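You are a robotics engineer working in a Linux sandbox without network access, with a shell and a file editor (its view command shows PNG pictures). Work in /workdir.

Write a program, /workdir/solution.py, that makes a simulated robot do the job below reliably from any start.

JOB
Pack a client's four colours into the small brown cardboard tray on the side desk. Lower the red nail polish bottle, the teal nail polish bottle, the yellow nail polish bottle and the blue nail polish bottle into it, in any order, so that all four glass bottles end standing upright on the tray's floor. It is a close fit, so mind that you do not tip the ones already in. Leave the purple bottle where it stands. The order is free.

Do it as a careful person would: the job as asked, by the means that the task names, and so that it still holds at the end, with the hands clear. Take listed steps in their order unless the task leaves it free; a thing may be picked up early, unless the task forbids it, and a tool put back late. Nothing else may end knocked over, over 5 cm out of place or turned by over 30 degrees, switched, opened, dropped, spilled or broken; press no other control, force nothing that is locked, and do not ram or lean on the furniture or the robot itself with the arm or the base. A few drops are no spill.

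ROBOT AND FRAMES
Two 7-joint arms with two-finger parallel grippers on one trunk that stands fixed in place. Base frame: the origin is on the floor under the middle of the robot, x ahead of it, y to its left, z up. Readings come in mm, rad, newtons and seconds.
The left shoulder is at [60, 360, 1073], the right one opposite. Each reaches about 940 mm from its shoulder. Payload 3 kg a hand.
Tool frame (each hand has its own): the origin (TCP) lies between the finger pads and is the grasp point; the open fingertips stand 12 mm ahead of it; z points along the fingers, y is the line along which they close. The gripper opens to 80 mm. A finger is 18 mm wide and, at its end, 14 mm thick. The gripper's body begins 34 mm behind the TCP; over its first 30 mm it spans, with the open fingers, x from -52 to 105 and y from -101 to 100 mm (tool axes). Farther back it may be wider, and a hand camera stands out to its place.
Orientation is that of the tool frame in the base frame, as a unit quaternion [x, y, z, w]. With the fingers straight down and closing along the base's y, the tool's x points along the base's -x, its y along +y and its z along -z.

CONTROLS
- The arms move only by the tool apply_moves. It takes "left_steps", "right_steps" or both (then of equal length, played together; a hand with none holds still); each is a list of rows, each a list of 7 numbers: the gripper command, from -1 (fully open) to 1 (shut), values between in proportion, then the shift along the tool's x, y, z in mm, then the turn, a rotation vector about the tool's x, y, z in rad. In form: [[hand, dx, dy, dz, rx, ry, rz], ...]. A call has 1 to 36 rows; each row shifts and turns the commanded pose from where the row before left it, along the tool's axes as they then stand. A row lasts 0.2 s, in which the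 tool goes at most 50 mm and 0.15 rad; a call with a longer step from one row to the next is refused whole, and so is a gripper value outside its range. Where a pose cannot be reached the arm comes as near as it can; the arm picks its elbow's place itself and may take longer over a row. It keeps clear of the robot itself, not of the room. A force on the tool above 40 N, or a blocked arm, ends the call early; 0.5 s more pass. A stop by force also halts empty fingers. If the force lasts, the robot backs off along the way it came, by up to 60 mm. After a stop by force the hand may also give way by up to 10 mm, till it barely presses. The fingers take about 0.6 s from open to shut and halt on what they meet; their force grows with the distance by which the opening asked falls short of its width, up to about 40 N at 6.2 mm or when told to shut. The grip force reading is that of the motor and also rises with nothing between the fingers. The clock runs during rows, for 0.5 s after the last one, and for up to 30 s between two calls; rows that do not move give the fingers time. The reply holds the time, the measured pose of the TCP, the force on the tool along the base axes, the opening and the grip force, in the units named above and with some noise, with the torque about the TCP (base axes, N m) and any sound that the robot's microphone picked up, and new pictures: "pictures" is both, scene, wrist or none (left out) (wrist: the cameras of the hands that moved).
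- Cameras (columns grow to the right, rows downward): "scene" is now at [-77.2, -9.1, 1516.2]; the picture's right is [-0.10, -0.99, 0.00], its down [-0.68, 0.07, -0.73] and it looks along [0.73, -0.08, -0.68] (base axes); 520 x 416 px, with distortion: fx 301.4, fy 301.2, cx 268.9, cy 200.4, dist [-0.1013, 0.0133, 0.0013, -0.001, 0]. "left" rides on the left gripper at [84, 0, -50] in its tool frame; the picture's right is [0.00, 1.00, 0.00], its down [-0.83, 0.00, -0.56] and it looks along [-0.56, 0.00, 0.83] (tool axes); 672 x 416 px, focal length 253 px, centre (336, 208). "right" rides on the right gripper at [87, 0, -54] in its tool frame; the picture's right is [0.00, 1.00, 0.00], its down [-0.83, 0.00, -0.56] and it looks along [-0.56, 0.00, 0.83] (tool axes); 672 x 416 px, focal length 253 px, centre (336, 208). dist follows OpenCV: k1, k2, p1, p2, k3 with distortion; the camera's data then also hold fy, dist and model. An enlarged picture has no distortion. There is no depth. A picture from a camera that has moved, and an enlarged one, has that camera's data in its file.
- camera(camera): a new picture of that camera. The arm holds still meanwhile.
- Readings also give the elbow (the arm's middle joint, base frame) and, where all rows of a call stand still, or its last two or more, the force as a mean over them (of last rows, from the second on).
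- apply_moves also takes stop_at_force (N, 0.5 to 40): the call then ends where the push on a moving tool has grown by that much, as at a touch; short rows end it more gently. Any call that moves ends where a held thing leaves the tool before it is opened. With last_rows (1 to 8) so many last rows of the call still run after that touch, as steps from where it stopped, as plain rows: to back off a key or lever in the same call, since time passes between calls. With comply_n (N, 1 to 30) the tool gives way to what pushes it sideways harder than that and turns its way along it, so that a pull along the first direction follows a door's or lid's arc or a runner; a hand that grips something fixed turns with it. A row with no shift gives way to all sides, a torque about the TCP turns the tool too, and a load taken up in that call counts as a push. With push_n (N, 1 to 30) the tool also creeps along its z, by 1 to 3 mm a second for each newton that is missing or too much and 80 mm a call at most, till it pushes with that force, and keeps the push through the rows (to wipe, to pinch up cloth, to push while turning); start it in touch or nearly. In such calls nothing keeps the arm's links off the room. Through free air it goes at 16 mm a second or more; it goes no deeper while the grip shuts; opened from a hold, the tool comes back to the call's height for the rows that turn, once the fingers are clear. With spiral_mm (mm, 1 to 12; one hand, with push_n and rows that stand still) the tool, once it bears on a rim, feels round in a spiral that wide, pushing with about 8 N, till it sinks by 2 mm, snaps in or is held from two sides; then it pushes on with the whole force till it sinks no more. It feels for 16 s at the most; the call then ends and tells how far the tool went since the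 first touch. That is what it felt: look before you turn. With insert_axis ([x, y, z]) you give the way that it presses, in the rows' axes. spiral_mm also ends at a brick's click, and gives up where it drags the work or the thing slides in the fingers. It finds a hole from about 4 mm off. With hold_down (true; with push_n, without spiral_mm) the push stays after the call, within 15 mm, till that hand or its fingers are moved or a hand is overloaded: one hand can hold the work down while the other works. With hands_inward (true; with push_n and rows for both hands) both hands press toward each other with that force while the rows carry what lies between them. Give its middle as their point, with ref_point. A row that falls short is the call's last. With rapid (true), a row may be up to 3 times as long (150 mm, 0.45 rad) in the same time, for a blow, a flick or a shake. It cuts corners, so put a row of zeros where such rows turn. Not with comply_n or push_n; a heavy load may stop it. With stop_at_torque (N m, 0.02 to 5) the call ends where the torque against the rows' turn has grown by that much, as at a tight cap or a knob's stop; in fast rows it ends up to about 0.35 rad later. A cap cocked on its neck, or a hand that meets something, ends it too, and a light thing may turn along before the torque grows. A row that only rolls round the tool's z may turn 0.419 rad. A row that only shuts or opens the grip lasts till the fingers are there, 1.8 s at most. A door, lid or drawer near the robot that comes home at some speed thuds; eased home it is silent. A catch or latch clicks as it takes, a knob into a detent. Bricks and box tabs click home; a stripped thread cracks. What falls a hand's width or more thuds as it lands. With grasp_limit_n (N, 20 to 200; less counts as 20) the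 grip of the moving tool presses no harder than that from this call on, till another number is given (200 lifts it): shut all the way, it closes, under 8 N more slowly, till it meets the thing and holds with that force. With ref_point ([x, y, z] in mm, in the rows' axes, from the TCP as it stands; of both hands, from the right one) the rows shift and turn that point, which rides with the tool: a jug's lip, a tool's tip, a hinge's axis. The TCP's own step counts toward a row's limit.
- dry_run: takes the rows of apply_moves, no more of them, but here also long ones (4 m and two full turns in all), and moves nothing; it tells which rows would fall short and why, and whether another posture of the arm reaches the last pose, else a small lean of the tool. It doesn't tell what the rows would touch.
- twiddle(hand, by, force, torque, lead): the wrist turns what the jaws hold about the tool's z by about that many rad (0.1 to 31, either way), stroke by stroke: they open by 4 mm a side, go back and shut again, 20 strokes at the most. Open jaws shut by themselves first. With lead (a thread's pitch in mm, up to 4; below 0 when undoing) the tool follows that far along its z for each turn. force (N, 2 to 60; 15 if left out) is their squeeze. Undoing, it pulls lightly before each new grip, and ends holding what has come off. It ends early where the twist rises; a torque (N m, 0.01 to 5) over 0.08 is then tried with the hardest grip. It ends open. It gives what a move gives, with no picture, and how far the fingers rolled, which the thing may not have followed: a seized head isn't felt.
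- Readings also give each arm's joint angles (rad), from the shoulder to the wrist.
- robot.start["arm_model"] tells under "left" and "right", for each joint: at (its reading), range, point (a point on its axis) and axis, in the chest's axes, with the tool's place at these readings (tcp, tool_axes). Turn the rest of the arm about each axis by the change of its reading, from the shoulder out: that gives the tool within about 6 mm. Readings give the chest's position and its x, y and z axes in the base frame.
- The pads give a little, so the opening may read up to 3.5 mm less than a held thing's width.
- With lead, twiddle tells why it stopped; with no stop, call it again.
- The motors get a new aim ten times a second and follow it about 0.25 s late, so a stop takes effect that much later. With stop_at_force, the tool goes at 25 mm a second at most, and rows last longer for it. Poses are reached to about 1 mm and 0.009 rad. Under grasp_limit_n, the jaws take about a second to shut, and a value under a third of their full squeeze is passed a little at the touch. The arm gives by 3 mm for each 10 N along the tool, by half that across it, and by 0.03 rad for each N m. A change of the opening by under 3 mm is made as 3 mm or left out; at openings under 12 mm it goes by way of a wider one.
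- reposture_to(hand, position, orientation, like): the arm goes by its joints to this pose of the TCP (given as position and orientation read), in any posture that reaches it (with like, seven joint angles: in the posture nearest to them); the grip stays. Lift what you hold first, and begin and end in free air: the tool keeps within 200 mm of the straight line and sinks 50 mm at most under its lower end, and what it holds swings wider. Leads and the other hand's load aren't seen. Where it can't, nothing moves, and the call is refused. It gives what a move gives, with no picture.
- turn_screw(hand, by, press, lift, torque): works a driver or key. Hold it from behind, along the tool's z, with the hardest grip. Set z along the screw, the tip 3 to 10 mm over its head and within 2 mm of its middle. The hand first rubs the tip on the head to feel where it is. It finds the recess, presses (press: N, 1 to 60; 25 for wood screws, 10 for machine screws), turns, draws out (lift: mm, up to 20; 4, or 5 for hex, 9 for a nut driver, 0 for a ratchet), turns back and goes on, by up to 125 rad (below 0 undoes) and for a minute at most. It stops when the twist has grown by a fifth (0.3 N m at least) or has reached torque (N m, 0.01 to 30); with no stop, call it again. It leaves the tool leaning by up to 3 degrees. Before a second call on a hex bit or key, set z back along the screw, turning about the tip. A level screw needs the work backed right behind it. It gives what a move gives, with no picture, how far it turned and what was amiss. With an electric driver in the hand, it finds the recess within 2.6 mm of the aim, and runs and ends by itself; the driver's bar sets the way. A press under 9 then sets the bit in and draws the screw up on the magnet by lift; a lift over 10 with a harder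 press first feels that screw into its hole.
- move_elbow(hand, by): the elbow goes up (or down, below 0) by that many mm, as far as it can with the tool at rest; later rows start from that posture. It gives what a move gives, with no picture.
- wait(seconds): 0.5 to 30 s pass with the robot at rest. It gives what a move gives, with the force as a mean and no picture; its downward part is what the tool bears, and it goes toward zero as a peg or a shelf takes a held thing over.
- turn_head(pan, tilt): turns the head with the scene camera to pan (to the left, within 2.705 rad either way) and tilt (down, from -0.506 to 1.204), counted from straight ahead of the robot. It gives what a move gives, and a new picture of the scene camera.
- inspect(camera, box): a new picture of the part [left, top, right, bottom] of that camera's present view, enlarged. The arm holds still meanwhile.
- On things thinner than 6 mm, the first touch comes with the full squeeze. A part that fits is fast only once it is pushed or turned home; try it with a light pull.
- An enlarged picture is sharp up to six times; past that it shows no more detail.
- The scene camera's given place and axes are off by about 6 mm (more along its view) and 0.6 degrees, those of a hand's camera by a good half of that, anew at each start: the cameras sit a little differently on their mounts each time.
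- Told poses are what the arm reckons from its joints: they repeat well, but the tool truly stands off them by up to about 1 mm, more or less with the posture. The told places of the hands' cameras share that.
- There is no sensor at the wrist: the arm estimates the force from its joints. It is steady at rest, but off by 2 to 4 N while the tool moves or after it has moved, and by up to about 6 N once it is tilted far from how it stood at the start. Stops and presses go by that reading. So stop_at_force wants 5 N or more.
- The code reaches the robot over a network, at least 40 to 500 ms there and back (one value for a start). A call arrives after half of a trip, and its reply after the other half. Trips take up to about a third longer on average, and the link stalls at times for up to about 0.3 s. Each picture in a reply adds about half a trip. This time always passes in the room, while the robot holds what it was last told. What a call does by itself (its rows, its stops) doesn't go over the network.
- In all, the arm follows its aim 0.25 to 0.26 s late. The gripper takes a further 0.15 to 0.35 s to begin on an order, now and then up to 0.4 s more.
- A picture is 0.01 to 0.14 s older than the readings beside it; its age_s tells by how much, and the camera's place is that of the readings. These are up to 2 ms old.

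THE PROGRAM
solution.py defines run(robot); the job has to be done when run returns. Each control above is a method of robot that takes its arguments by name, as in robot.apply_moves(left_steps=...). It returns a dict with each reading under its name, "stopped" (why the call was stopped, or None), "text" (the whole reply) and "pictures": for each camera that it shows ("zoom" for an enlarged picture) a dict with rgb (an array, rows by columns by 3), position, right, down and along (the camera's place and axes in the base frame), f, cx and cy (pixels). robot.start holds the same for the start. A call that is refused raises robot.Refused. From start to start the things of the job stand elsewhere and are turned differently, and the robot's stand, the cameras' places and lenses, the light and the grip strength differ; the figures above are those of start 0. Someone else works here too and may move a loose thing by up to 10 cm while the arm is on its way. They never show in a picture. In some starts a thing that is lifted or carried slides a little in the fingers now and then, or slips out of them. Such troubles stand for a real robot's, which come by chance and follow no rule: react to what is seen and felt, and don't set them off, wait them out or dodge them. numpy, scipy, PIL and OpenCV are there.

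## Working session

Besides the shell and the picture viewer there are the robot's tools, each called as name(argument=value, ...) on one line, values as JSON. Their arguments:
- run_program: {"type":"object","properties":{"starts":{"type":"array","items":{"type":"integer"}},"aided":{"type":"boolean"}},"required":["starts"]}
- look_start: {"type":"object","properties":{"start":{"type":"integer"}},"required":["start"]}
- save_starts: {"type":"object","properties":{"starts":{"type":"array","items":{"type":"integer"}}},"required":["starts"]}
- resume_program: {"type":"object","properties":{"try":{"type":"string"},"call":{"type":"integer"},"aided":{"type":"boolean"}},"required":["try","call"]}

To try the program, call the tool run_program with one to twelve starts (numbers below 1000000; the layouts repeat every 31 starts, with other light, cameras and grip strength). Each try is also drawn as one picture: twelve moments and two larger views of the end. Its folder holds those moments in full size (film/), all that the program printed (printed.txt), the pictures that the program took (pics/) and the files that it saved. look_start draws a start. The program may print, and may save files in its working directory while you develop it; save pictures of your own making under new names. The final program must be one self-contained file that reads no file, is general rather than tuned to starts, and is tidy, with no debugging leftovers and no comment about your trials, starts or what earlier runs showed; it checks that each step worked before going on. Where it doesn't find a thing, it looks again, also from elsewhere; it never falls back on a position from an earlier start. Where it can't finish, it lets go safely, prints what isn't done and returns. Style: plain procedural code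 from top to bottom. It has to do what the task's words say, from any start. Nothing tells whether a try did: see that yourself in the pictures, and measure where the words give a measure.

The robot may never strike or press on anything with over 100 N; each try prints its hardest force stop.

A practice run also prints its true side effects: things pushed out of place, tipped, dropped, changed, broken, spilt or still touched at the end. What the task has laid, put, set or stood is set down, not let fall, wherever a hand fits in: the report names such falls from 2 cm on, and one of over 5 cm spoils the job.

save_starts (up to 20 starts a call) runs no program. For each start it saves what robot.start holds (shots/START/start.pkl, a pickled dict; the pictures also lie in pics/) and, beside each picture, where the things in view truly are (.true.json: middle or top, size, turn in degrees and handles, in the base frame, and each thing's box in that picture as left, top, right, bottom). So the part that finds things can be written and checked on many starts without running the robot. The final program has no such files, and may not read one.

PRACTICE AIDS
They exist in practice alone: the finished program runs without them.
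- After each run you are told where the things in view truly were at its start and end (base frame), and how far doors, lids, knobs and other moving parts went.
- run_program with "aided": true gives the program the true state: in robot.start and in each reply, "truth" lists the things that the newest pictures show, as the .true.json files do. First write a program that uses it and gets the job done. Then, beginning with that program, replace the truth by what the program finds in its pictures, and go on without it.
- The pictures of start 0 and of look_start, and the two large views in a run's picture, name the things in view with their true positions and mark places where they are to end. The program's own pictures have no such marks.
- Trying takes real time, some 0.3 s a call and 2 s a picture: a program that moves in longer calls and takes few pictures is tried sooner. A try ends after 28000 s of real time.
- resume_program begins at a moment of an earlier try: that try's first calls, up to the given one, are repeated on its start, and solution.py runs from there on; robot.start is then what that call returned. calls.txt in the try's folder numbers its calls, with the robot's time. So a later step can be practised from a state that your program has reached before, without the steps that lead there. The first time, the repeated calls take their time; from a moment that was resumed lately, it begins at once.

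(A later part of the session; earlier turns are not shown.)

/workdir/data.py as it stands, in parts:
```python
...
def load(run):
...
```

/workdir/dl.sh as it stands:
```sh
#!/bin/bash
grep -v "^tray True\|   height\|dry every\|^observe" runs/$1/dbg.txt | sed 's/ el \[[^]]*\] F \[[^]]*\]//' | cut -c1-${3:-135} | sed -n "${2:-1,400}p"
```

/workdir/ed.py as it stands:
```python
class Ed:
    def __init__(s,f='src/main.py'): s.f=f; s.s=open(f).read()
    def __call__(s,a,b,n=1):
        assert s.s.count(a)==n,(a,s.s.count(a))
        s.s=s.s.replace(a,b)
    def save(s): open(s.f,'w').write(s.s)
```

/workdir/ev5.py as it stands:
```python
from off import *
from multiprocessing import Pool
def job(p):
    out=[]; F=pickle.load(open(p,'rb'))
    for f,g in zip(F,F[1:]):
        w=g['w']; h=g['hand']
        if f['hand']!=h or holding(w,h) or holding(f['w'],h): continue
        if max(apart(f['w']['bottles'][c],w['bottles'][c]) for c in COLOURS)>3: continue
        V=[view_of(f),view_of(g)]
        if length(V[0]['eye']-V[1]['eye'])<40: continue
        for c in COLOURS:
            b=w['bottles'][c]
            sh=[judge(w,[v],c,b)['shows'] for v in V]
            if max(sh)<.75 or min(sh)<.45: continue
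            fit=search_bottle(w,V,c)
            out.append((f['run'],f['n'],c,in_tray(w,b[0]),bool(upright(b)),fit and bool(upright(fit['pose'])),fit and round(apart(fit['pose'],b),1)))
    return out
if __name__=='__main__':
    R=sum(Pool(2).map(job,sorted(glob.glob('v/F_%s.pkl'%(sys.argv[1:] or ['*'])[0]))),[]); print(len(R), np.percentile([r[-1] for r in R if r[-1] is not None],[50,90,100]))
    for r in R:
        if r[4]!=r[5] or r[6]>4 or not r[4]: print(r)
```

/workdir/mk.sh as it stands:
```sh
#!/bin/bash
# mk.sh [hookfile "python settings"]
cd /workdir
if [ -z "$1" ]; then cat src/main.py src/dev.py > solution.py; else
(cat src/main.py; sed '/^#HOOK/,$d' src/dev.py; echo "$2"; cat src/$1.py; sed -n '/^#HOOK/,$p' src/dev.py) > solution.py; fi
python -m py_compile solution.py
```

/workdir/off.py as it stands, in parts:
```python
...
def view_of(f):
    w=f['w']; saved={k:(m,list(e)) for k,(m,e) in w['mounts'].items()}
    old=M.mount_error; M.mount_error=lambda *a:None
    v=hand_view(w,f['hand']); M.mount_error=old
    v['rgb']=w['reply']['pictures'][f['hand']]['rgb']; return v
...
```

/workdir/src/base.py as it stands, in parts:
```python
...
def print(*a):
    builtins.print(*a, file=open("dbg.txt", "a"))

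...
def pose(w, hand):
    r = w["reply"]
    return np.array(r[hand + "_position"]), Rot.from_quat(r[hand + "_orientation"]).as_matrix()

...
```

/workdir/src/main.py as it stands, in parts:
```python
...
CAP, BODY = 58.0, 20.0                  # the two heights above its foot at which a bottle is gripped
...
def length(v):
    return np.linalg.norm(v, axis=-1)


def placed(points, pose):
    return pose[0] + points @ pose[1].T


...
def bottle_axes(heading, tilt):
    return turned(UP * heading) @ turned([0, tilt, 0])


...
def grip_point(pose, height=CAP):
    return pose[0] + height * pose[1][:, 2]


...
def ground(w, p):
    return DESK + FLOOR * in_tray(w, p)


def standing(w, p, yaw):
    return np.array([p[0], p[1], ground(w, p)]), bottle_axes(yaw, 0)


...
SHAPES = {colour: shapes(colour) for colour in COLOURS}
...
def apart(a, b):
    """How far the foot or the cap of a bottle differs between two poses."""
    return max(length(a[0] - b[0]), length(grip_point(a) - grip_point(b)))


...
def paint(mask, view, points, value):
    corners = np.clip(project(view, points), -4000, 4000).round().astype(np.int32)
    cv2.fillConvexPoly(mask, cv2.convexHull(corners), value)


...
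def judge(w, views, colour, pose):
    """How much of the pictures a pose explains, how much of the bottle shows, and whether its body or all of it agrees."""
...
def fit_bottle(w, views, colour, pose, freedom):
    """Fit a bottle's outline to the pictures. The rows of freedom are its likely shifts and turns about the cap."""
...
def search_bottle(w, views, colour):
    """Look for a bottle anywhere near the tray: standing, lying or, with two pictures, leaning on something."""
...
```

View /workdir/v/a.png

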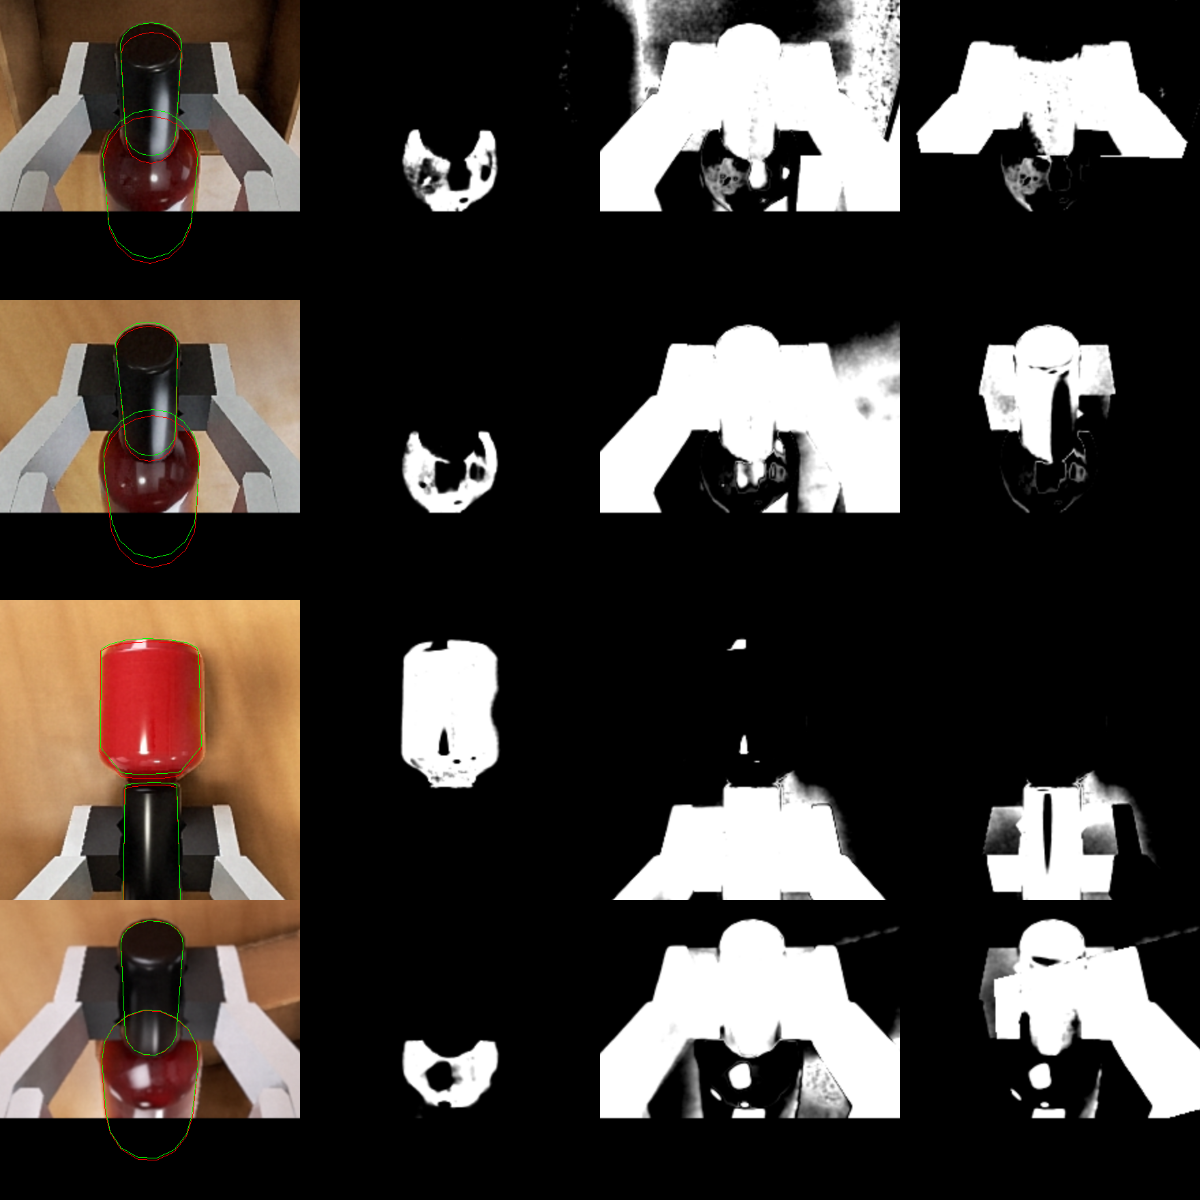

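```bash
cd /workdir; export OMP_NUM_THREADS=1; cat > /tmp/s2.py <<'E'
import sys; sys.path.insert(0,'/workdir')
from off import *
F={f['n']:f for f in pickle.load(open('v/F_015_start22.pkl','rb'))}
def d(p): a=p[1][:,2]; return np.round(p[0]+19*a,1), round(np.degrees(np.arccos(a[2]))), round(np.degrees(np.arctan2(a[1],a[0])))
for a,b in ((42,43),(56,57),(58,59),(232,233)):
    V=[view_of(F[a]),view_of(F[b])]; w=F[b]['w']; t=w['bottles']['teal']
    print(a,'true',d(t),round(judge(w,V,'teal',t)['gain']),[round(judge(w,[v],'teal',t)['shows'],2) for v in V])
    fit=fit_bottle(w,V,'teal',t,np.diag([10,10,10,.4,.4,.4])); print('  from true',d(fit['pose']),round(fit['gain']))
    old=M.fit_bottle
    def fb(*a):
        r=old(*a); print('     ',len(a[-1]),d(a[3]),'->',d(r['pose']),round(r['gain']),r['good']); return r
    M.fit_bottle=fb
    fit=search_bottle(w,V,'teal'); M.fit_bottle=old
    print('  search',fit and (d(fit['pose']),round(fit['gain'])))
E
python /tmp/s2.py
```

```text
42 true (array([664., -15., 795.]), 58, -60) 3989 [np.float64(0.5), np.float64(0.86)]
  from true (array([662.5, -11.8, 806.8]), 72, -58) 4139/tmp/s2.py:4: RuntimeWarning: invalid value encountered in arccos
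  def d(p): a=p[1][:,2]; return np.round(p[0]+19*a,1), round(np.degrees(np.arccos(a[2]))), round(np.degrees(np.arctan2(a[1],a[0])))
Traceback (most recent call last):
  File "/tmp/s2.py", line 13, in <module>
    fit=search_bottle(w,V,'teal'); M.fit_bottle=old
  File "/workdir/src/main.py", line 432, in search_bottle
    fits += [fit_resting(w, views, colour, pose) for pose in poses[:count]]
             ~~~~~~~~~~~^^^^^^^^^^^^^^^^^^^^^^^^
  File "/workdir/src/main.py", line 410, in fit_resting
    return fit_bottle(w, views, colour, pose, np.diag([10, 10, 0, 0, 0, 0.5])[rows])
  File "/tmp/s2.py", line 11, in fb
    r=old(*a); print('     ',len(a[-1]),d(a[3]),'->',d(r['pose']),round(r['gain']),r['good']); return r
                                                     ~^^^^^^^^^^^
  File "/tmp/s2.py", line 4, in d
    def d(p): a=p[1][:,2]; return np.round(p[0]+19*a,1), round(np.degrees(np.arccos(a[2]))), round(np.degrees(np.arctan2(a[1],a[0])))
                                                         ~~~~~^^^^^^^^^^^^^^^^^^^^^^^^^^^^^
ValueError: cannot convert float NaN to integer
```

```bash
cd /workdir; export OMP_NUM_THREADS=1; cp src/main.py src/main_v15.py; cat > /tmp/e1.py <<'E'
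import sys; sys.path.insert(0,'/workdir')
from ed import Ed
rep=Ed()
rep('''    bottles = {c: b for c, b in w["bottles"].items() if c != colour} | ({colour: pose} if pose else {})
    mask = np.zeros_like(view["fingers"])
    for c in sorted(bottles, key=lambda c: -length(grip_point(bottles[c]) - view["eye"])):
        for shape in SHAPES[c][::2]:
            paint(mask, view, placed(shape + 2.5 * np.sign(shape - shape.mean(0)), bottles[c]), int(c != colour))
''','''    bottles = {c: b for c, b in w["bottles"].items() if c != colour} | ({colour: pose} if pose else {})
    parts = [(placed(shape + 2.5 * np.sign(shape - shape.mean(0)), bottle), int(c != colour))
             for c, bottle in bottles.items() for shape in SHAPES[c][::2]]
    mask = np.zeros_like(view["fingers"])
    for points, value in sorted(parts, key=lambda part: -length(part[0].mean(0) - view["eye"])):
        paint(mask, view, points, value)
''')
rep('''def search_bottle(w, views, colour):''','''def fit_leaning(w, views, colour, pose, lift):
    """Fit a bottle that leans on something; lift is how far its foot may be off the ground."""
    R = bottle_axes(heading_of(pose), 1.1)
    tipping = [*(CAP * R[:, 0]), *R[:, 1]]
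    freedom = np.vstack([np.diag([10, 10, lift, 0, 0, 0.4])[[0, 1, 2, 5]], 0.4 * np.array([tipping, [0, 0, 0, *R[:, 2]]])])
    fit = fit_bottle(w, views, colour, (pose[0], R), freedom)
    return dict(fit, pose=unrolled(fit["pose"]))


def search_bottle(w, views, colour):''')
rep('''    if fits and len(views) > 1:
        free = max((fit_bottle(w, views, colour, fit["pose"], np.diag([10, 10, 10, 0.4, 0.4, 0.4])) for fit in fits[:3]), key=lambda fit: fit["gain"])
        axis = free["pose"][1][:, 2]
        if free["gain"] > 1.15 * fits[0]["gain"] and axis[2] < 0.98 and apart(free["pose"], fits[0]["pose"]) > 7:
            fits.insert(0, dict(free, pose=(free["pose"][0], bottle_axes(np.arctan2(axis[1], axis[0]), np.arccos(axis[2])))))
''','''    flat = [fit["pose"] for fit in fits if not upright(fit["pose"])][:2]
    for lift in (0, 10) if flat and len(views) > 1 else ():
        fit = max((fit_leaning(w, views, colour, pose, lift) for pose in flat), key=lambda fit: fit["gain"])
        if fit["gain"] > 1.15 * fits[0]["gain"] and fit["pose"][1][2, 2] < 0.98 and apart(fit["pose"], fits[0]["pose"]) > 7:
            fits.insert(0, fit)
''')
rep('''def upright(pose):''','''def heading_of(pose):
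    return np.arctan2(pose[1][1, 2], pose[1][0, 2])


def unrolled(pose):
    """A tilted bottle's pose with its y axis level."""
    return pose[0], bottle_axes(heading_of(pose), np.arccos(np.clip(pose[1][2, 2], -1, 1)))


def upright(pose):''')
rep('''    w["bottles"][colour] = (standing(w, foot, np.arctan2(axes[1, 0], axes[0, 0])) if upright(step["goal"])
                            else (foot, bottle_axes(np.arctan2(axes[1, 2], axes[0, 2]), np.arccos(axes[2, 2]))))
''','''    w["bottles"][colour] = standing(w, foot, np.arctan2(axes[1, 0], axes[0, 0])) if upright(step["goal"]) else unrolled((foot, axes))
''')
rep('''    if w["lost"] or colour in w["doubtful"] or apart(seen, planned) > 6:
        return None
''','''    if colour in w["doubtful"]:
        w["ruled out"].append((hand, p, R))
    if w["lost"] or colour in w["doubtful"] or apart(seen, planned) > 6:
        return None
''')
rep.save()
E
python /tmp/e1.py; sed -i 's/np.arccos(a\[2\])/np.arccos(min(1,a[2]))/' /tmp/s2.py; python /tmp/s2.py
```

```text
42 true (array([664., -15., 795.]), 58, -60) 4468 [1, 1]
  from true (array([662.8, -11.8, 806.6]), 72, -58) 4908
      3 (array([660.9, -14.7, 792. ]), 0, 0) -> (array([662.1, -12.7, 792. ]), 0, 0) 1381 False
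      3 (array([659.5, -16.6, 785.5]), 90, -45) -> (array([661.7, -13.1, 785.5]), 90, -58) 3554 True
      3 (array([659.5, -16.6, 785.5]), 90, -68) -> (array([661.7, -13.1, 785.5]), 90, -58) 3552 True
      6 (array([660.6, -11.4, 794.1]), 63, -58) -> (array([663.4, -14.5, 795.6]), 58, -57) 4702 True
      6 (array([660.6, -11.4, 794.1]), 63, -58) -> (array([663.4, -14.5, 795.6]), 58, -57) 4702 True
      6 (array([660.6, -11.4, 794.1]), 63, -58) -> (array([662.6, -12.2, 805.1]), 71, -57) 4818 True
      6 (array([660.6, -11.4, 794.1]), 63, -58) -> (array([662.5, -12.2, 805.1]), 71, -57) 4818 True
  search ((array([663.4, -14.5, 795.6]), 58, -57), 4702)
56 true (array([663., -16., 795.]), 56, -59) 2933 [np.float64(0.86), 1]
  from true (array([664.7, -12.3, 797.9]), 60, -62) 3053
      3 (array([660.5, -15.4, 792. ]), 0, 0) -> (array([664.4, -11.8, 792. ]), 0, 0) 661 False
      3 (array([656.4, -20.4, 785.5]), 90, -68) -> (array([658.1, -15. , 785.5]), 90, -82) 2270 True
      3 (array([656.4, -20.4, 785.5]), 90, -90) -> (array([658.1, -15. , 785.5]), 90, -82) 2270 True
      6 (array([657.9, -12.9, 794.1]), 63, -82) -> (array([663.9, -12.7, 796.8]), 59, -61) 3047 True
      6 (array([657.8, -12.9, 794.1]), 63, -82) -> (array([663.9, -12.7, 796.7]), 59, -61) 3047 True
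      6 (array([657.9, -12.9, 794.1]), 63, -82) -> (array([666.8,  -9. , 802.6]), 69, -69) 3017 True
      6 (array([657.8, -12.9, 794.1]), 63, -82) -> (array([666.8,  -9. , 802.6]), 69, -69) 3017 True
  search ((array([663.9, -12.7, 796.8]), 59, -61), 3047)
58 true (array([663., -16., 795.]), 56, -59) 4766 [1, 1]
  from true (array([662.4, -13.8, 802.2]), 65, -58) 5264
      3 (array([659.8,  -7.8, 792. ]), 0, 0) -> (array([660.7,  -9.9, 792. ]), 0, 0) 1319 False
      3 (array([657.5,  -4.4, 785.5]), 90, -68) -> (array([656.8,  -6. , 785.5]), 90, -56) 4169 True
      3 (array([657.5,  -4.4, 785.5]), 90, -45) -> (array([656.8,  -6. , 785.5]), 90, -56) 4169 True
      6 (array([655.6,  -4.3, 794.1]), 63, -56) -> (array([662. , -12.8, 794.2]), 63, -58) 5119 True
      6 (array([655.6,  -4.3, 794.1]), 63, -56) -> (array([662. , -12.8, 794.2]), 63, -58) 5119 True
      6 (array([655.6,  -4.3, 794.1]), 63, -56) -> (array([662.1, -13.2, 801.6]), 66, -58) 5235 True
      6 (array([655.6,  -4.3, 794.1]), 63, -56) -> (array([662.1, -13.2, 801.6]), 66, -58) 5235 True
  search ((array([662. , -12.8, 794.2]), 63, -58), 5119)
232 true (array([667., -18., 787.]), 90, -48) 4897 [1, 1]
  from true (array([666.9, -18.7, 792.6]), 90, -47) 5126
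      3 (array([667.6, -20. , 792. ]), 0, 0) -> (array([671. , -20.4, 792. ]), 0, 0) 1761 False
      3 (array([668.5, -22.6, 785.5]), 90, -45) -> (array([667.6, -20.8, 785.5]), 90, -46) 4940 True
      3 (array([668.5, -22.6, 785.5]), 90, -68) -> (array([667.6, -20.8, 785.5]), 90, -46) 4939 True
      6 (array([666.2, -19.4, 794.1]), 63, -46) -> (array([666.9, -19.6, 788.7]), 84, -46) 5107 True
      6 (array([666.2, -19.3, 794.1]), 63, -46) -> (array([667. , -19.6, 788.7]), 84, -46) 5107 True
      6 (array([666.2, -19.4, 794.1]), 63, -46) -> (array([667.7, -20.3, 788.8]), 63, -44) 5058 True
      6 (array([666.2, -19.3, 794.1]), 63, -46) -> (array([667.7, -20.3, 788.8]), 63, -44) 5058 True
  search ((array([667.6, -20.8, 785.5]), 90, -46), 4940)
```

```bash
cd /workdir; export OMP_NUM_THREADS=1; sed -i 's/fit\["gain"\] > 1.15 \* fits\[0\]/fit["gain"] > 1.12 * fits[0]/' src/main.py; mv v/F_015_start22.pkl v/X_015_start22.pkl; timeout 560 python ev5.py '01[2345]*' 2>&1 | tail -40
```

```text
(no output)
```

```bash
cd /workdir; export OMP_NUM_THREADS=1; (time python ev5.py '01[45]*') 2>&1 | tail -40
```

```text
('runs/014_start17', 31, 'teal', False, False, False, np.float64(1.2))
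('runs/014_start17', 32, 'teal', False, False, False, np.float64(1.3))
('runs/014_start17', 34, 'teal', False, False, False, np.float64(1.3))
('runs/014_start19', 20, 'red', True, False, False, np.float64(2.4))
('runs/014_start19', 21, 'red', True, False, False, np.float64(0.5))
('runs/014_start19', 23, 'red', True, False, False, np.float64(1.4))
('runs/014_start19', 25, 'red', True, False, False, np.float64(1.4))
('runs/014_start19', 27, 'red', True, False, False, np.float64(2.7))
('runs/014_start19', 28, 'red', True, False, False, np.float64(2.2))
('runs/014_start19', 29, 'red', True, False, False, np.float64(2.5))
('runs/014_start20', 18, 'red', False, False, False, np.float64(0.3))
('runs/014_start20', 55, 'red', False, False, False, np.float64(1.2))
('runs/014_start21', 22, 'yellow', False, True, True, np.float64(5.7))
('runs/014_start21', 43, 'yellow', False, False, False, np.float64(1.1))
('runs/014_start21', 44, 'yellow', False, False, False, np.float64(0.9))
('runs/014_start21', 46, 'yellow', False, False, False, np.float64(0.6))
('runs/014_start21', 59, 'yellow', False, False, False, np.float64(1.8))
('runs/015_start19', 20, 'red', True, False, False, np.float64(2.5))
('runs/015_start19', 21, 'red', True, False, False, np.float64(0.8))
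('runs/015_start19', 23, 'red', True, False, False, np.float64(1.5))
('runs/015_start19', 31, 'red', False, False, False, np.float64(0.7))
('runs/015_start19', 32, 'red', False, False, False, np.float64(1.1))
('runs/015_start19', 36, 'red', False, False, False, np.float64(21.2))
('runs/015_start20', 18, 'red', False, False, False, np.float64(0.9))
('runs/015_start20', 19, 'red', False, False, False, np.float64(0.8))
('runs/015_start20', 21, 'red', False, False, False, np.float64(0.7))
('runs/015_start20', 29, 'red', False, False, False, np.float64(0.3))
('runs/015_start20', 30, 'red', False, False, False, np.float64(0.4))
('runs/015_start20', 34, 'red', False, False, False, np.float64(0.5))
('runs/015_start20', 52, 'red', False, False, False, np.float64(1.8))
('runs/015_start20', 55, 'red', False, False, False, np.float64(1.5))
('runs/015_start20', 56, 'red', False, False, False, np.float64(1.5))
('runs/015_start20', 58, 'red', False, False, False, np.float64(1.0))
('runs/015_start20', 66, 'red', False, False, False, np.float64(0.5))
('runs/015_start20', 67, 'red', False, False, False, np.float64(0.9))
('runs/015_start20', 71, 'red', False, False, False, np.float64(0.7))

real	5m51.251s
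user	10m30.476s
sys	0m0.583s
```

```bash
cd /workdir; ./mk.sh hook_drop "SEED=0; RANGE=(5,60)"
```

```text
(no output)
```

run_program(starts=[22,23,24,25], aided=true)

```text
start 22: the program ran to its end; ended at 164 s after 68 calls; force stops 0; side effects: none; picture: runs/016_start22/film.png
truly, at the start (base frame, mm): nail polish bottle middle [667.0, 139.0, 789.0], turned -45.0 degrees; trinket tray top [667.0, -30.0, 773.0], turned -47.0 degrees; nail polish bottle middle [561.0, 76.0, 789.0], turned -45.0 degrees; nail polish bottle middle [497.0, -30.0, 789.0], turned -45.0 degrees; nail polish bottle middle [568.0, -144.0, 789.0], turned -45.0 degrees; nail polish bottle cap middle [730.0, -193.0, 826.0], turned -45.0 degrees; nail polish bottle cap middle [568.0, -144.0, 826.0], turned -45.0 degrees; nail polish bottle middle [730.0, -193.0, 789.0], turned -45.0 degrees; nail polish bottle cap middle [561.0, 76.0, 826.0], turned -45.0 degrees; nail polish bottle cap middle [667.0, 139.0, 826.0], turned -45.0 degrees; trinket tray middle [667.0, -30.0, 788.0], turned -45.0 degrees; nail polish bottle cap middle [497.0, -30.0, 826.0], turned -45.0 degrees
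truly, at the end (base frame, mm): nail polish bottle middle [699.0, -34.0, 792.0], turned -60.0 degrees; trinket tray top [667.0, -30.0, 773.0], turned -47.0 degrees; nail polish bottle middle [664.0, 3.0, 792.0], turned -44.0 degrees; nail polish bottle middle [634.0, -28.0, 792.0], turned -43.0 degrees; nail polish bottle middle [670.0, -63.0, 792.0], turned -41.0 degrees; nail art chest first left drawer middle [424.0, -667.0, 907.0], slid to 0.0 (shut 0.0, open 92.0); nail art chest second left drawer middle [424.0, -667.0, 858.0], slid to 0.0 (shut 0.0, open 92.0); nail art chest third left drawer middle [424.0, -667.0, 809.0], slid to 0.0 (shut 0.0, open 92.0); nail art chest first centre drawer middle [355.0, -736.0, 907.0], slid to 0.0 (shut 0.0, open 92.0); nail art chest fourth left drawer middle [424.0, -667.0, 760.0], slid to -0.0 (shut 0.0, open 92.0); nail art chest second centre drawer middle [355.0, -736.0, 858.0], slid to 0.0 (shut 0.0, open 92.0); nail polish bottle cap middle [730.0, -193.0, 826.0], turned -45.0 degrees; nail art chest middle [361.0, -742.0, 840.0], turned -135.0 degrees; nail art chest third centre drawer middle [355.0, -736.0, 809.0], slid to 0.0 (shut 0.0, open 92.0); nail polish bottle middle [730.0, -193.0, 789.0], turned -45.0 degrees; nail polish bottle cap middle [670.0, -63.0, 829.0], turned -41.0 degrees
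truly, parts that move: nail art chest first left drawer slides from 0 (shut) to 92 (open) mm: 0 at the start, 0 to 0 on the way, 0 at the end; nail art chest second left drawer slides from 0 (shut) to 92 (open) mm: 0 at the start, 0 to 0 on the way, 0 at the end; nail art chest third left drawer slides from 0 (shut) to 92 (open) mm: 0 at the start, 0 to 0 on the way, 0 at the end; nail art chest fourth left drawer slides from 0 (shut) to 92 (open) mm: -0 at the start, -0 to -0 on the way, -0 at the end; nail art chest first centre drawer slides from 0 (shut) to 92 (open) mm: 0 at the start, 0 to 0 on the way, 0 at the end; nail art chest second centre drawer slides from 0 (shut) to 92 (open) mm: 0 at the start, 0 to 0 on the way, 0 at the end; nail art chest third centre drawer slides from 0 (shut) to 92 (open) mm: 0 at the start, 0 to 0 on the way, 0 at the end
The teal bottle slipped out of the fingers.
All four bottles stand in the tray.

start 23: the program ran to its end; ended at 183 s after 73 calls; force stops 0; side effects: none; picture: runs/016_start23/film.png
truly, at the start (base frame, mm): nail polish bottle middle [761.0, 96.0, 789.0], turned -45.0 degrees; trinket tray top [761.0, -74.0, 773.0], turned -47.0 degrees; nail polish bottle middle [655.0, 33.0, 789.0], turned -45.0 degrees; nail polish bottle middle [591.0, -74.0, 789.0], turned -45.0 degrees; nail polish bottle middle [662.0, -187.0, 789.0], turned -45.0 degrees; nail polish bottle cap middle [655.0, 33.0, 826.0], turned -45.0 degrees; nail polish bottle cap middle [662.0, -187.0, 826.0], turned -45.0 degrees; nail polish bottle cap middle [591.0, -74.0, 826.0], turned -45.0 degrees; nail polish bottle cap middle [761.0, 96.0, 826.0], turned -45.0 degrees; nail polish bottle cap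 middle [824.0, -236.0, 826.0], turned -45.0 degrees; nail polish bottle middle [824.0, -236.0, 789.0], turned -45.0 degrees; trinket tray middle [761.0, -74.0, 788.0], turned -45.0 degrees; nail art chest first left drawer middle [460.0, -702.0, 907.0], slid to 0.0 (shut 0.0, open 92.0)
truly, at the end (base frame, mm): nail polish bottle middle [758.0, -40.0, 792.0], turned -50.0 degrees; trinket tray top [761.0, -74.0, 773.0], turned -47.0 degrees; nail polish bottle middle [794.0, -78.0, 792.0], turned -46.0 degrees; nail polish bottle middle [727.0, -68.0, 792.0], turned -48.0 degrees; nail polish bottle middle [764.0, -106.0, 792.0], turned -50.0 degrees; nail art chest first left drawer middle [460.0, -702.0, 907.0], slid to 0.0 (shut 0.0, open 92.0); nail art chest second left drawer middle [460.0, -702.0, 858.0], slid to 0.0 (shut 0.0, open 92.0); nail art chest third left drawer middle [460.0, -702.0, 809.0], slid to 0.0 (shut 0.0, open 92.0); nail art chest first centre drawer middle [390.0, -772.0, 907.0], slid to 0.0 (shut 0.0, open 92.0); nail art chest fourth left drawer middle [460.0, -702.0, 760.0], slid to -0.0 (shut 0.0, open 92.0); nail art chest second centre drawer middle [390.0, -772.0, 858.0], slid to 0.0 (shut 0.0, open 92.0)
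truly, parts that move: nail art chest first left drawer slides from 0 (shut) to 92 (open) mm: 0 at the start, 0 to 0 on the way, 0 at the end; nail art chest second left drawer slides from 0 (shut) to 92 (open) mm: 0 at the start, 0 to 0 on the way, 0 at the end; nail art chest third left drawer slides from 0 (shut) to 92 (open) mm: 0 at the start, 0 to 0 on the way, 0 at the end; nail art chest fourth left drawer slides from 0 (shut) to 92 (open) mm: -0 at the start, -0 to -0 on the way, -0 at the end; nail art chest second centre drawer slides from 0 (shut) to 92 (open) mm: 0 at the start, 0 to 0 on the way, 0 at the end; nail art chest first centre drawer slides from 0 (shut) to 92 (open) mm: 0 at the start, 0 to 0 on the way, 0 at the end
The blue bottle slipped out of the fingers.
All four bottles stand in the tray.

start 24: the program ran to its end; ended at 269 s after 114 calls; force stops 0; side effects: none; picture: runs/016_start24/film.png
truly, at the start (base frame, mm): nail polish bottle middle [798.0, 204.0, 789.0], turned -45.0 degrees; trinket tray top [798.0, 34.0, 773.0], turned -47.0 degrees; nail polish bottle middle [692.0, 140.0, 789.0], turned -45.0 degrees; nail polish bottle middle [628.0, 34.0, 789.0], turned -45.0 degrees; nail polish bottle middle [699.0, -79.0, 789.0], turned -45.0 degrees; nail polish bottle cap middle [699.0, -79.0, 826.0], turned -45.0 degrees; nail polish bottle cap middle [628.0, 34.0, 826.0], turned -45.0 degrees; nail polish bottle cap middle [692.0, 140.0, 826.0], turned -45.0 degrees; nail polish bottle cap middle [798.0, 204.0, 826.0], turned -45.0 degrees; nail polish bottle cap middle [861.0, -129.0, 826.0], turned -45.0 degrees; trinket tray middle [798.0, 34.0, 788.0], turned -45.0 degrees; nail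 polish bottle middle [861.0, -129.0, 789.0], turned -45.0 degrees
truly, at the end (base frame, mm): nail polish bottle middle [832.0, 30.0, 792.0], turned -60.0 degrees; trinket tray top [798.0, 34.0, 773.0], turned -47.0 degrees; nail polish bottle middle [792.0, 67.0, 792.0], turned 133.0 degrees; nail polish bottle middle [764.0, 37.0, 792.0], turned -43.0 degrees; nail polish bottle middle [802.0, 0.0, 792.0], turned -11.0 degrees; nail art chest first left drawer middle [424.0, -667.0, 907.0], slid to 0.0 (shut 0.0, open 92.0); nail art chest second left drawer middle [424.0, -667.0, 858.0], slid to 0.0 (shut 0.0, open 92.0); nail art chest third left drawer middle [424.0, -667.0, 809.0], slid to 0.0 (shut 0.0, open 92.0); nail art chest first centre drawer middle [355.0, -736.0, 907.0], slid to 0.0 (shut 0.0, open 92.0); nail art chest fourth left drawer middle [424.0, -667.0, 760.0], slid to -0.0 (shut 0.0, open 92.0); nail art chest second centre drawer middle [355.0, -736.0, 858.0], slid to 0.0 (shut 0.0, open 92.0); nail art chest middle [361.0, -742.0, 840.0], turned -135.0 degrees; nail art chest third centre drawer middle [355.0, -736.0, 809.0], slid to 0.0 (shut 0.0, open 92.0)
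truly, parts that move: nail art chest first left drawer slides from 0 (shut) to 92 (open) mm: 0 at the start, 0 to 0 on the way, 0 at the end; nail art chest second left drawer slides from 0 (shut) to 92 (open) mm: 0 at the start, 0 to 0 on the way, 0 at the end; nail art chest third left drawer slides from 0 (shut) to 92 (open) mm: 0 at the start, 0 to 0 on the way, 0 at the end; nail art chest first centre drawer slides from 0 (shut) to 92 (open) mm: 0 at the start, 0 to 0 on the way, 0 at the end; nail art chest fourth left drawer slides from 0 (shut) to 92 (open) mm: -0 at the start, -0 to -0 on the way, -0 at the end; nail art chest second centre drawer slides from 0 (shut) to 92 (open) mm: 0 at the start, 0 to 0 on the way, 0 at the end; nail art chest third centre drawer slides from 0 (shut) to 92 (open) mm: 0 at the start, 0 to 0 on the way, 0 at the end
The teal bottle slipped out of the fingers.
All four bottles stand in the tray.

start 25: the program ran to its end; ended at 196 s after 72 calls; force stops 0; side effects: none; picture: runs/016_start25/film.png
truly, at the start (base frame, mm): nail polish bottle middle [778.0, 114.0, 789.0], turned -45.0 degrees; trinket tray top [779.0, -56.0, 773.0], turned -47.0 degrees; nail polish bottle middle [672.0, 50.0, 789.0], turned -45.0 degrees; nail polish bottle middle [609.0, -56.0, 789.0], turned -45.0 degrees; nail polish bottle middle [680.0, -169.0, 789.0], turned -45.0 degrees; nail polish bottle cap middle [680.0, -169.0, 826.0], turned -45.0 degrees; nail polish bottle cap middle [672.0, 50.0, 826.0], turned -45.0 degrees; nail polish bottle cap middle [842.0, -218.0, 826.0], turned -45.0 degrees; nail polish bottle cap middle [609.0, -56.0, 826.0], turned -45.0 degrees; nail polish bottle middle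 [842.0, -218.0, 789.0], turned -45.0 degrees; nail polish bottle cap middle [778.0, 114.0, 826.0], turned -45.0 degrees; nail art chest first left drawer middle [460.0, -702.0, 907.0], slid to 0.0 (shut 0.0, open 92.0); trinket tray middle [779.0, -56.0, 788.0], turned -45.0 degrees; nail art chest second left drawer middle [460.0, -702.0, 858.0], slid to 0.0 (shut 0.0, open 92.0)
truly, at the end (base frame, mm): nail polish bottle middle [775.0, -22.0, 792.0], turned -49.0 degrees; trinket tray top [779.0, -56.0, 773.0], turned -47.0 degrees; nail polish bottle middle [811.0, -60.0, 792.0], turned -48.0 degrees; nail polish bottle middle [745.0, -50.0, 792.0], turned -38.0 degrees; nail polish bottle middle [781.0, -89.0, 792.0], turned -40.0 degrees; nail art chest first left drawer middle [460.0, -702.0, 907.0], slid to 0.0 (shut 0.0, open 92.0); nail art chest second left drawer middle [460.0, -702.0, 858.0], slid to 0.0 (shut 0.0, open 92.0); nail art chest third left drawer middle [460.0, -702.0, 809.0], slid to 0.0 (shut 0.0, open 92.0); nail art chest first centre drawer middle [390.0, -772.0, 907.0], slid to 0.0 (shut 0.0, open 92.0); nail art chest fourth left drawer middle [460.0, -702.0, 760.0], slid to -0.0 (shut 0.0, open 92.0); nail art chest second centre drawer middle [390.0, -772.0, 858.0], slid to 0.0 (shut 0.0, open 92.0)
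truly, parts that move: nail art chest first left drawer slides from 0 (shut) to 92 (open) mm: 0 at the start, 0 to 0 on the way, 0 at the end; nail art chest second left drawer slides from 0 (shut) to 92 (open) mm: 0 at the start, 0 to 0 on the way, 0 at the end; nail art chest third left drawer slides from 0 (shut) to 92 (open) mm: 0 at the start, 0 to 0 on the way, 0 at the end; nail art chest first centre drawer slides from 0 (shut) to 92 (open) mm: 0 at the start, 0 to 0 on the way, 0 at the end; nail art chest fourth left drawer slides from 0 (shut) to 92 (open) mm: -0 at the start, -0 to -0 on the way, -0 at the end; nail art chest second centre drawer slides from 0 (shut) to 92 (open) mm: 0 at the start, 0 to 0 on the way, 0 at the end
The teal bottle slipped out of the fingers.
All four bottles stand in the tray.
```

```bash
cd /workdir; for s in 22 23 24 25; do echo == $s; grep -A9 "FORCED" runs/016_start$s/dbg.txt | grep -v "^  #\|^tray\|^obs" | cut -c1-110; done; ./dl.sh 016_start24 | grep  "PLAN\|^ *teal\|hand teal\|SURV" | cut -c1-125
```

```text
== 22
FORCED DROP 3 6
      red [701.3 -34.4 792. ] tilt 0 head 0 | err [ 2.3 -0.4  0. ] tilt 0 yaw -60.0
== 23
FORCED DROP 2 41
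      teal [793.9 -78.3 792. ] tilt 0 head 44 | err [-0.1 -0.3  0. ] tilt 0 yaw -46.0
== 24
FORCED DROP 2 33
      teal [731.3 100.7 782.5] tilt 90 head 151 | err [-0.7  0.7  0.5] tilt 90 yaw -118.0
== 25
FORCED DROP 1 19
      red [778.2 114.5 789. ] tilt 0 head 0 | err [0.2 0.5 0. ] tilt 0 yaw -45.0
      teal [685.8 144.1 789. ] tilt 0 head -24 | err [-6.2  4.1  0. ] tilt 0 yaw -45.0
SURVEY True [798.4  34.6 770. ] ['red', 'teal', 'yellow', 'blue', 'purple']
PLAN ('red', 'left', 0, (58.0, 0.0), '[831.3  30.7 792. ] tilt 0 head -45', [(2, 21), (-2, 21)]) 0.4s
PLAN ('teal', 'left', 2, (58.0, 0.0), '[794.3  68.3 792. ] tilt 0 head -45', [(5, 14), (-13, 14)]) 0.3s
      teal [691.8 140.1 789. ] tilt 0 head -34 | err [-0.2  0.1  0. ] tilt 0 yaw -45.0
in hand teal [692.4 139.3 836.9] tilt 1 head -39 | err [ 1.4 -0.7  0.9] tilt 0 yaw -45.0 grip at 57.3
      teal [731.3 100.7 782.5] tilt 90 head 151 | err [-0.7  0.7  0.5] tilt 90 yaw -118.0
PLAN ('teal', 'left', None, (58.0, 0.0), '[718.2 195.4 782.5] tilt 90 head 180', [(-8, 10), (15, 10)]) 2.7s
      teal [731.8 101.3 782.5] tilt 90 head 152 | err [-0.2  1.3  0.5] tilt 90 yaw -118.0
in hand teal [731.6  99.7 798.8] tilt 90 head 152 | err [ 0.6 -0.3  0.8] tilt 90 yaw -118.0 grip at 58.8
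in hand teal [720.7 195.2 800.6] tilt 91 head -180 | err [2.7 0.2 1.6] tilt 90 yaw -90.0 grip at 60.4
      teal [715.2 194.6 782.5] tilt 90 head -178 | err [-0.8  0.6  0.5] tilt 90 yaw -89.0
PLAN ('teal', 'right', None, (58.0, 0.0), '[718.2 195.4 789. ] tilt 0 head 0', [(40, 41), (210, 49)]) 3.3s
      teal [715.3 193.6 782.5] tilt 90 head -178 | err [-0.7 -0.4  0.5] tilt 90 yaw -89.0
in hand teal [716.2 193.7 800. ] tilt 92 head -178 | err [ 0.2 -0.3  1. ] tilt 90 yaw -88.0 grip at 58.8
in hand teal [718.5 195.2 802.5] tilt 3 head 11 | err [-2.5 -0.8  0.5] tilt 1 yaw 101.0 grip at 58.7
      teal [721.9 197.6 789. ] tilt 0 head 12 | err [0.9 0.6 0. ] tilt 0 yaw 100.0
PLAN ('teal', 'left', 2, (58.0, 0.0), '[794.1  67.1 792. ] tilt 0 head -45', [(-14, 14), (27, 14)]) 0.2s
      teal [721.7 197.4 789. ] tilt 0 head 16 | err [0.7 0.4 0. ] tilt 0 yaw 100.0
in hand teal [721.9 196.7 835.9] tilt 1 head 11 | err [ 0.9 -0.3  0.9] tilt 0 yaw 100.0 grip at 58.1
in hand teal [794.1  67.4 836.1] tilt 1 head 40 | err [2.1 0.4 1.1] tilt 0 yaw 132.0 grip at 57.8
PLAN ('blue', 'right', 1, (58.0, 0.0), '[801.9   2.  792. ] tilt 0 head -45', [(4, 21), (1, 21)]) 0.2s
PLAN ('blue', 'right', 1, (58.0, 0.0), '[8.01e+02 8.00e-01 7.92e+02] tilt 0 head -45', [(-6, 21), (-19, 21)]) 0.2s
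PLAN ('blue', 'right', 1, (58.0, 0.0), '[8.01e+02 8.00e-01 7.92e+02] tilt 0 head -45', [(4, 21), (21, 21)]) 0.2s
PLAN ('blue', 'left', 1, (58.0, 0.0), '[8.01e+02 8.00e-01 7.92e+02] tilt 0 head -45', [(5, 21), (31, 21)]) 0.1s
PLAN ('yellow', 'left', 3, (58.0, 0.0), '[765.5  37.4 792. ] tilt 0 head -45', [(34, 7), (30, 7)]) 0.1s
PLAN None 0.0s
      teal [791.7  68.  792. ] tilt 0 head 46 | err [-0.3  1.   0. ] tilt 0 yaw 133.0
PLAN None 0.0s
```

```bash
cd /workdir; sed 's/ el \[[^]]*\] F \[[^]]*\]//' runs/016_start24/dbg.txt | grep -v "^tray True" | awk '/PLAN \(.blue/{f=1} f{print}' | head -60 | cut -c1-170
```

```text
PLAN ('blue', 'right', 1, (58.0, 0.0), '[801.9   2.  792. ] tilt 0 head -45', [(4, 21), (1, 21)]) 0.2s
  #69 t=175.7 left rows 14 p [400.0, 359.6, 1011.0] gap 60.1  
  #70 dry every row is in reach
  #71 t=178.9 right rows 13 p [698.8, -78.6, 903.0] gap 33.8  PIC
observe 1 focus blue doubtful  0.2s
      blue [699.1 -80.3 789. ] tilt 0 head 0 | err [ 0.1 -1.3  0. ] tilt 0 yaw -45.0
  #72 t=180.7 right rows 2 p [699.3, -79.7, 872.9] gap 33.8  
  #73 t=183.3 right rows 10 p [699.5, -80.7, 828.7] gap 33.8  PIC
  #74 t=185.1 right rows 1 p [699.8, -80.4, 827.5] gap 16.2  
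   height 47.0
  #75 t=186.5 right rows 4 p [698.7, -80.6, 874.8] gap 16.2  PIC
in hand blue [698.1 -80.8 835.7] tilt 0 head 0 | err [ 0.1 -0.8 -0.3] tilt 0 yaw -45.0 grip at 58.1
observe 1 focus None doubtful  0.1s
   height 47.0
  #76 t=189.9 right rows 13 p [792.0, -7.5, 875.2] gap 16.2  PIC
   height 47.0
  #77 t=191.9 right rows 7 p [698.9, -79.7, 875.2] gap 16.2  PIC
in hand blue [698.3 -79.9 836.1] tilt 0 head -0 | err [ 0.3 -0.9 -0.9] tilt 0 yaw -45.0 grip at 58.1
observe 1 focus None doubtful  0.1s
  #78 t=194.9 right rows 10 p [700.7, -80.1, 831.6] gap 16.2  
  #79 t=196.7 right rows 6 p [699.2, -79.9, 826.8] gap 16.2  
  #80 t=197.4 right rows 1 p [699.2, -79.9, 826.8] gap 16.2  
touch -1.3
  #81 t=199.0 right rows 3 p [699.0, -79.7, 825.9] gap 26.3  
  #82 t=200.6 right rows 5 p [699.8, -79.8, 903.1] gap 26.3  PIC
observe 1 focus None doubtful  0.3s
  #83 t=202.4 right rows 3 p [639.5, -63.7, 920.4] gap 70.2  PIC
  #84 t=203.9 right rows 3 p [665.3, -129.5, 919.8] gap 70.2  PIC
observe 2 focus None doubtful  3.6s
      yellow [628.1  33.7 789. ] tilt 0 head 44 | err [ 0.1 -0.3  0. ] tilt 0 yaw -45.0
      blue [698.9 -79.9 789. ] tilt 0 head 0 | err [-0.1 -0.9  0. ] tilt 0 yaw -45.0
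PLAN ('blue', 'right', 1, (58.0, 0.0), '[8.01e+02 8.00e-01 7.92e+02] tilt 0 head -45', [(-6, 21), (-19, 21)]) 0.2s
  #85 dry right hand would fall short: row 6 (row 6: joint 1 at its end (1 is at the shoulder); short by 9.0 mm and 0.017 rad; another postu
  #86 dry every row is in reach
PLAN ('blue', 'right', 1, (58.0, 0.0), '[8.01e+02 8.00e-01 7.92e+02] tilt 0 head -45', [(4, 21), (21, 21)]) 0.2s
  #87 dry right hand would fall short: row 6 (row 6: joint 1 at its end (1 is at the shoulder); short by 21.0 mm and 0.035 rad; another post
  #88 dry every row is in reach
PLAN ('blue', 'left', 1, (58.0, 0.0), '[8.01e+02 8.00e-01 7.92e+02] tilt 0 head -45', [(5, 21), (31, 21)]) 0.1s
  #89 t=211.6 right rows 11 p [398.9, -359.3, 1010.8] gap 60.1  
  #90 dry every row is in reach
  #91 t=215.6 left rows 17 p [698.1, -80.1, 903.2] gap 34.0  PIC
observe 1 focus blue doubtful  0.2s
      blue [699.2 -79.3 789. ] tilt 0 head 0 | err [ 0.2 -0.3  0. ] tilt 0 yaw -45.0
  #92 t=217.3 left rows 2 p [699.5, -79.5, 873.2] gap 34.0  
  #93 t=220.1 left rows 11 p [699.2, -79.2, 828.2] gap 34.0  PIC
  #94 t=221.8 left rows 1 p [699.4, -79.1, 827.7] gap 15.8  
   height 47.0
  #95 t=223.2 left rows 4 p [699.3, -78.6, 874.9] gap 15.8  PIC
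in hand blue [699.3 -78.6 837.3] tilt 0 head -0 | err [0.3 0.4 0.3] tilt 0 yaw -45.0 grip at 56.6
observe 1 focus None doubtful  0.2s
   height 47.0
  #96 t=225.8 left rows 7 p [801.7, 1.4, 872.7] gap 15.8  PIC
in hand blue [801.5   1.1 835.2] tilt 0 head 35 | err [0.5 0.1 0.2] tilt 1 yaw -11.0 grip at 56.5
observe 1 focus None doubtful  0.2s
  #97 t=228.7 left rows 9 p [802.2, 0.8, 833.8] gap 15.8  
  #98 t=230.6 left rows 6 p [802.4, 0.6, 829.9] gap 15.8 stopped in row 6 (left hand): the force on the tool changed by as much as was asked; the commanded pose now li 
touch 0.4
  #99 t=232.2 left rows 3 p [802.4, 0.6, 829.8] gap 25.9  
  #100 t=233.7 left rows 5 p [802.6, 1.0, 902.6] gap 25.9  PIC
observe 1 focus None doubtful  0.2s
```

```bash
cd /workdir; cat > /tmp/s3.py <<'E'
import pickle,glob,numpy as np
log=pickle.load(open('runs/016_start24/log.pkl','rb'))
for n,k,r in log:
    if 50<n<97 and 'right_joint angles' in r: print(n,r['right_position'],r['right_joint angles'],r['right_elbow'])
st=pickle.load(open(sorted(glob.glob('shots/*/start.pkl'))[0],'rb'))
for h in ('left','right'):
    m=st['arm_model'][h]
    print(h,[j['range'] for j in (m['joints'] if isinstance(m,dict) and 'joints' in m else m)] if not isinstance(m,str) else m)
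print([r['text'] for n,k,r in log if n==76][0][:900])
E
python /tmp/s3.py; grep -c "fall short" runs/01[1-6]*/dbg.txt | grep -v ":0"
```

```text
51 [717.0, 195.6, 842.4] [1.248, 1.351, -0.831, 1.164, 0.398, 0.211, 0.688] [220.1, -74.9, 1087.9]
54 [714.9, 195.6, 942.4] [1.321, 1.173, -0.88, 1.299, 0.374, 0.218, 0.653] [198.9, -73.8, 1146.9]
56 [399.1, -359.3, 1015.4] [0.902, -0.89, -0.878, 2.74, -0.707, 1.178, -2.569] [-22.0, -566.0, 1313.1]
57 [399.0, -359.3, 1015.4] [0.902, -0.89, -0.878, 2.742, -0.707, 1.178, -2.569] [-22.0, -566.0, 1313.1]
59 [399.2, -359.1, 1015.4] [0.902, -0.89, -0.878, 2.74, -0.707, 1.178, -2.569] [-22.0, -566.0, 1313.1]
61 [399.2, -359.1, 1015.3] [0.904, -0.89, -0.878, 2.74, -0.707, 1.178, -2.569] [-22.0, -566.0, 1313.1]
63 [399.2, -359.1, 1015.4] [0.902, -0.89, -0.878, 2.74, -0.707, 1.178, -2.569] [-22.0, -566.0, 1313.1]
64 [399.1, -359.3, 1015.4] [0.902, -0.89, -0.878, 2.742, -0.707, 1.178, -2.571] [-22.0, -566.0, 1313.1]
68 [399.1, -359.1, 1015.4] [0.902, -0.89, -0.878, 2.74, -0.707, 1.178, -2.571] [-22.0, -566.0, 1313.1]
71 [698.8, -78.6, 903.0] [2.698, -0.843, -2.173, 1.815, -1.152, 0.674, -2.379] [330.1, -413.2, 1248.1]
73 [699.5, -80.7, 828.7] [2.704, -1.031, -2.192, 1.766, -1.389, 0.663, -2.274] [356.0, -424.9, 1194.0]
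75 [698.7, -80.6, 874.8] [2.655, -0.965, -2.114, 1.799, -1.321, 0.724, -2.306] [344.1, -431.0, 1218.1]
76 [792.0, -7.5, 875.2] [2.859, -1.574, -1.642, 1.218, -1.735, 1.183, -2.606] [386.1, -368.9, 1066.0]
77 [698.9, -79.7, 875.2] [2.484, -1.417, -1.726, 1.792, -1.737, 1.138, -2.281] [357.9, -487.9, 1109.2]
82 [699.8, -79.8, 903.1] [2.475, -1.395, -1.681, 1.798, -1.702, 1.175, -2.295] [356.0, -489.0, 1119.2]
83 [639.5, -63.7, 920.4] [2.457, -1.361, -1.616, 1.902, -1.576, 1.306, -2.255] [352.1, -492.1, 1135.0]
84 [665.3, -129.5, 919.8] [2.332, -1.377, -1.611, 1.915, -1.569, 1.293, -2.368] [334.0, -528.0, 1130.9]
91 [398.6, -359.7, 1011.0] [1.293, -1.445, -1.108, 2.688, -1.1, 1.646, -2.251] [46.0, -677.0, 1148.9]
93 [398.7, -359.5, 1011.0] [1.293, -1.445, -1.108, 2.688, -1.1, 1.646, -2.251] [46.0, -677.0, 1148.9]
95 [398.7, -359.5, 1011.0] [1.293, -1.445, -1.108, 2.688, -1.098, 1.646, -2.251] [46.0, -677.0, 1148.9]
96 [398.7, -359.5, 1011.0] [1.293, -1.443, -1.108, 2.688, -1.098, 1.646, -2.251] [46.0, -677.0, 1148.9]
runs/016_start24/dbg.txt:2Traceback (most recent call last):
  File "/tmp/s3.py", line 8, in <module>
    print(h,[j['range'] for j in (m['joints'] if isinstance(m,dict) and 'joints' in m else m)] if not isinstance(m,str) else m)
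             ~^^^^^^^^^
TypeError: string indices must be integers, not 'str'
```

```bash
cd /workdir; cat > /tmp/s3.py <<'E'
import re,glob,numpy as np
for d in sorted(glob.glob('runs/01[2-6]*')):
    out=[]
    for l in open(d+'/dbg.txt'):
        m=re.search(r'(left|right) rows \d+ p \[([-\d.]+), ([-\d.]+), ([-\d.]+)\].* el \[(.*?)\]',l)
        if m and abs(float(m[2])-400)<6 and abs(abs(float(m[3]))-360)<6: out.append(m[1][0]+' '+' '.join(m[5].split()[1:]))
    print(d[5:],' | '.join(out))
E
python /tmp/s3.py; grep -l move_elbow runs/*/calls.txt | head
```

```text
012_start1 l 446 1370 | r -475 1362 | r -453 1369
012_start10 l 446 1371 | r -480 1360 | r -465 1365
012_start11 l 431 1375 | r -469 1364 | l 432 1375 | r -453 1369
012_start12 l 474 1363 | r -460 1367 | r -433 1374
012_start13 l 393 1381 | r -434 1374 | r -416 1377 | l 403 1379 | r -388 1381
012_start9 l 445 1371 | r -437 1373 | r -435 1373 | r -432 1374 | r -419 1377 | r -405 1378 | r -387 1381
013_start14 l 486 1358 | r -469 1364 | l 498 1353 | l 456 1368 | r -423 1375
013_start15 l 401 1380 | r -420 1377 | r -409 1379 | l 484 1359 | r -403 1378 | l 231 1358 | r -391 1380
013_start16 l 454 1369 | r -437 1373 | r -434 1374
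013_start9 l 445 1371 | r -437 1373 | r -410 1378 | l 427 1376 | r -388 1380
014_start17 l 430 1375 | r -440 1372 | r -403 1379
014_start18 l 453 1369 | r -423 1376 | r -489 1356
014_start19 l 434 1373 | r -444 1371 | r -442 1372
014_start20 l 435 1373 | r -436 1373 | l 435 1374
014_start21 l 471 1363 | r -452 1370 | l 451 1370 | r -436 1373 | l 582 1301
015_start19 l 434 1373 | r -444 1371 | r -480 1361 | l 619 1261 | r -448 1370
015_start20 l 434 1374 | r -436 1373 | l 454 1369 | r -605 1278 | l 474 1363 | r -250 1363 | l 411 1377 | r -244 1362
015_start22 l 464 1366 | r -404 1379 | r -400 1380 | l 475 1362 | r -397 1380
016_start22 l 464 1366 | r -404 1379 | r -400 1379 | l 466 1365
016_start23 l 458 1368 | r -450 1370 | r -449 1370 | l 470 1364 | r -430 1374
016_start24 l 432 1375 | r -447 1371 | l 442 1372 | r -567 1312 | l 394 1380 | r -677 1149 | l 405 1379
016_start25 l 463 1366 | r -426 1376 | r -413 1378 | l 475 1362 | r -375 1382
```

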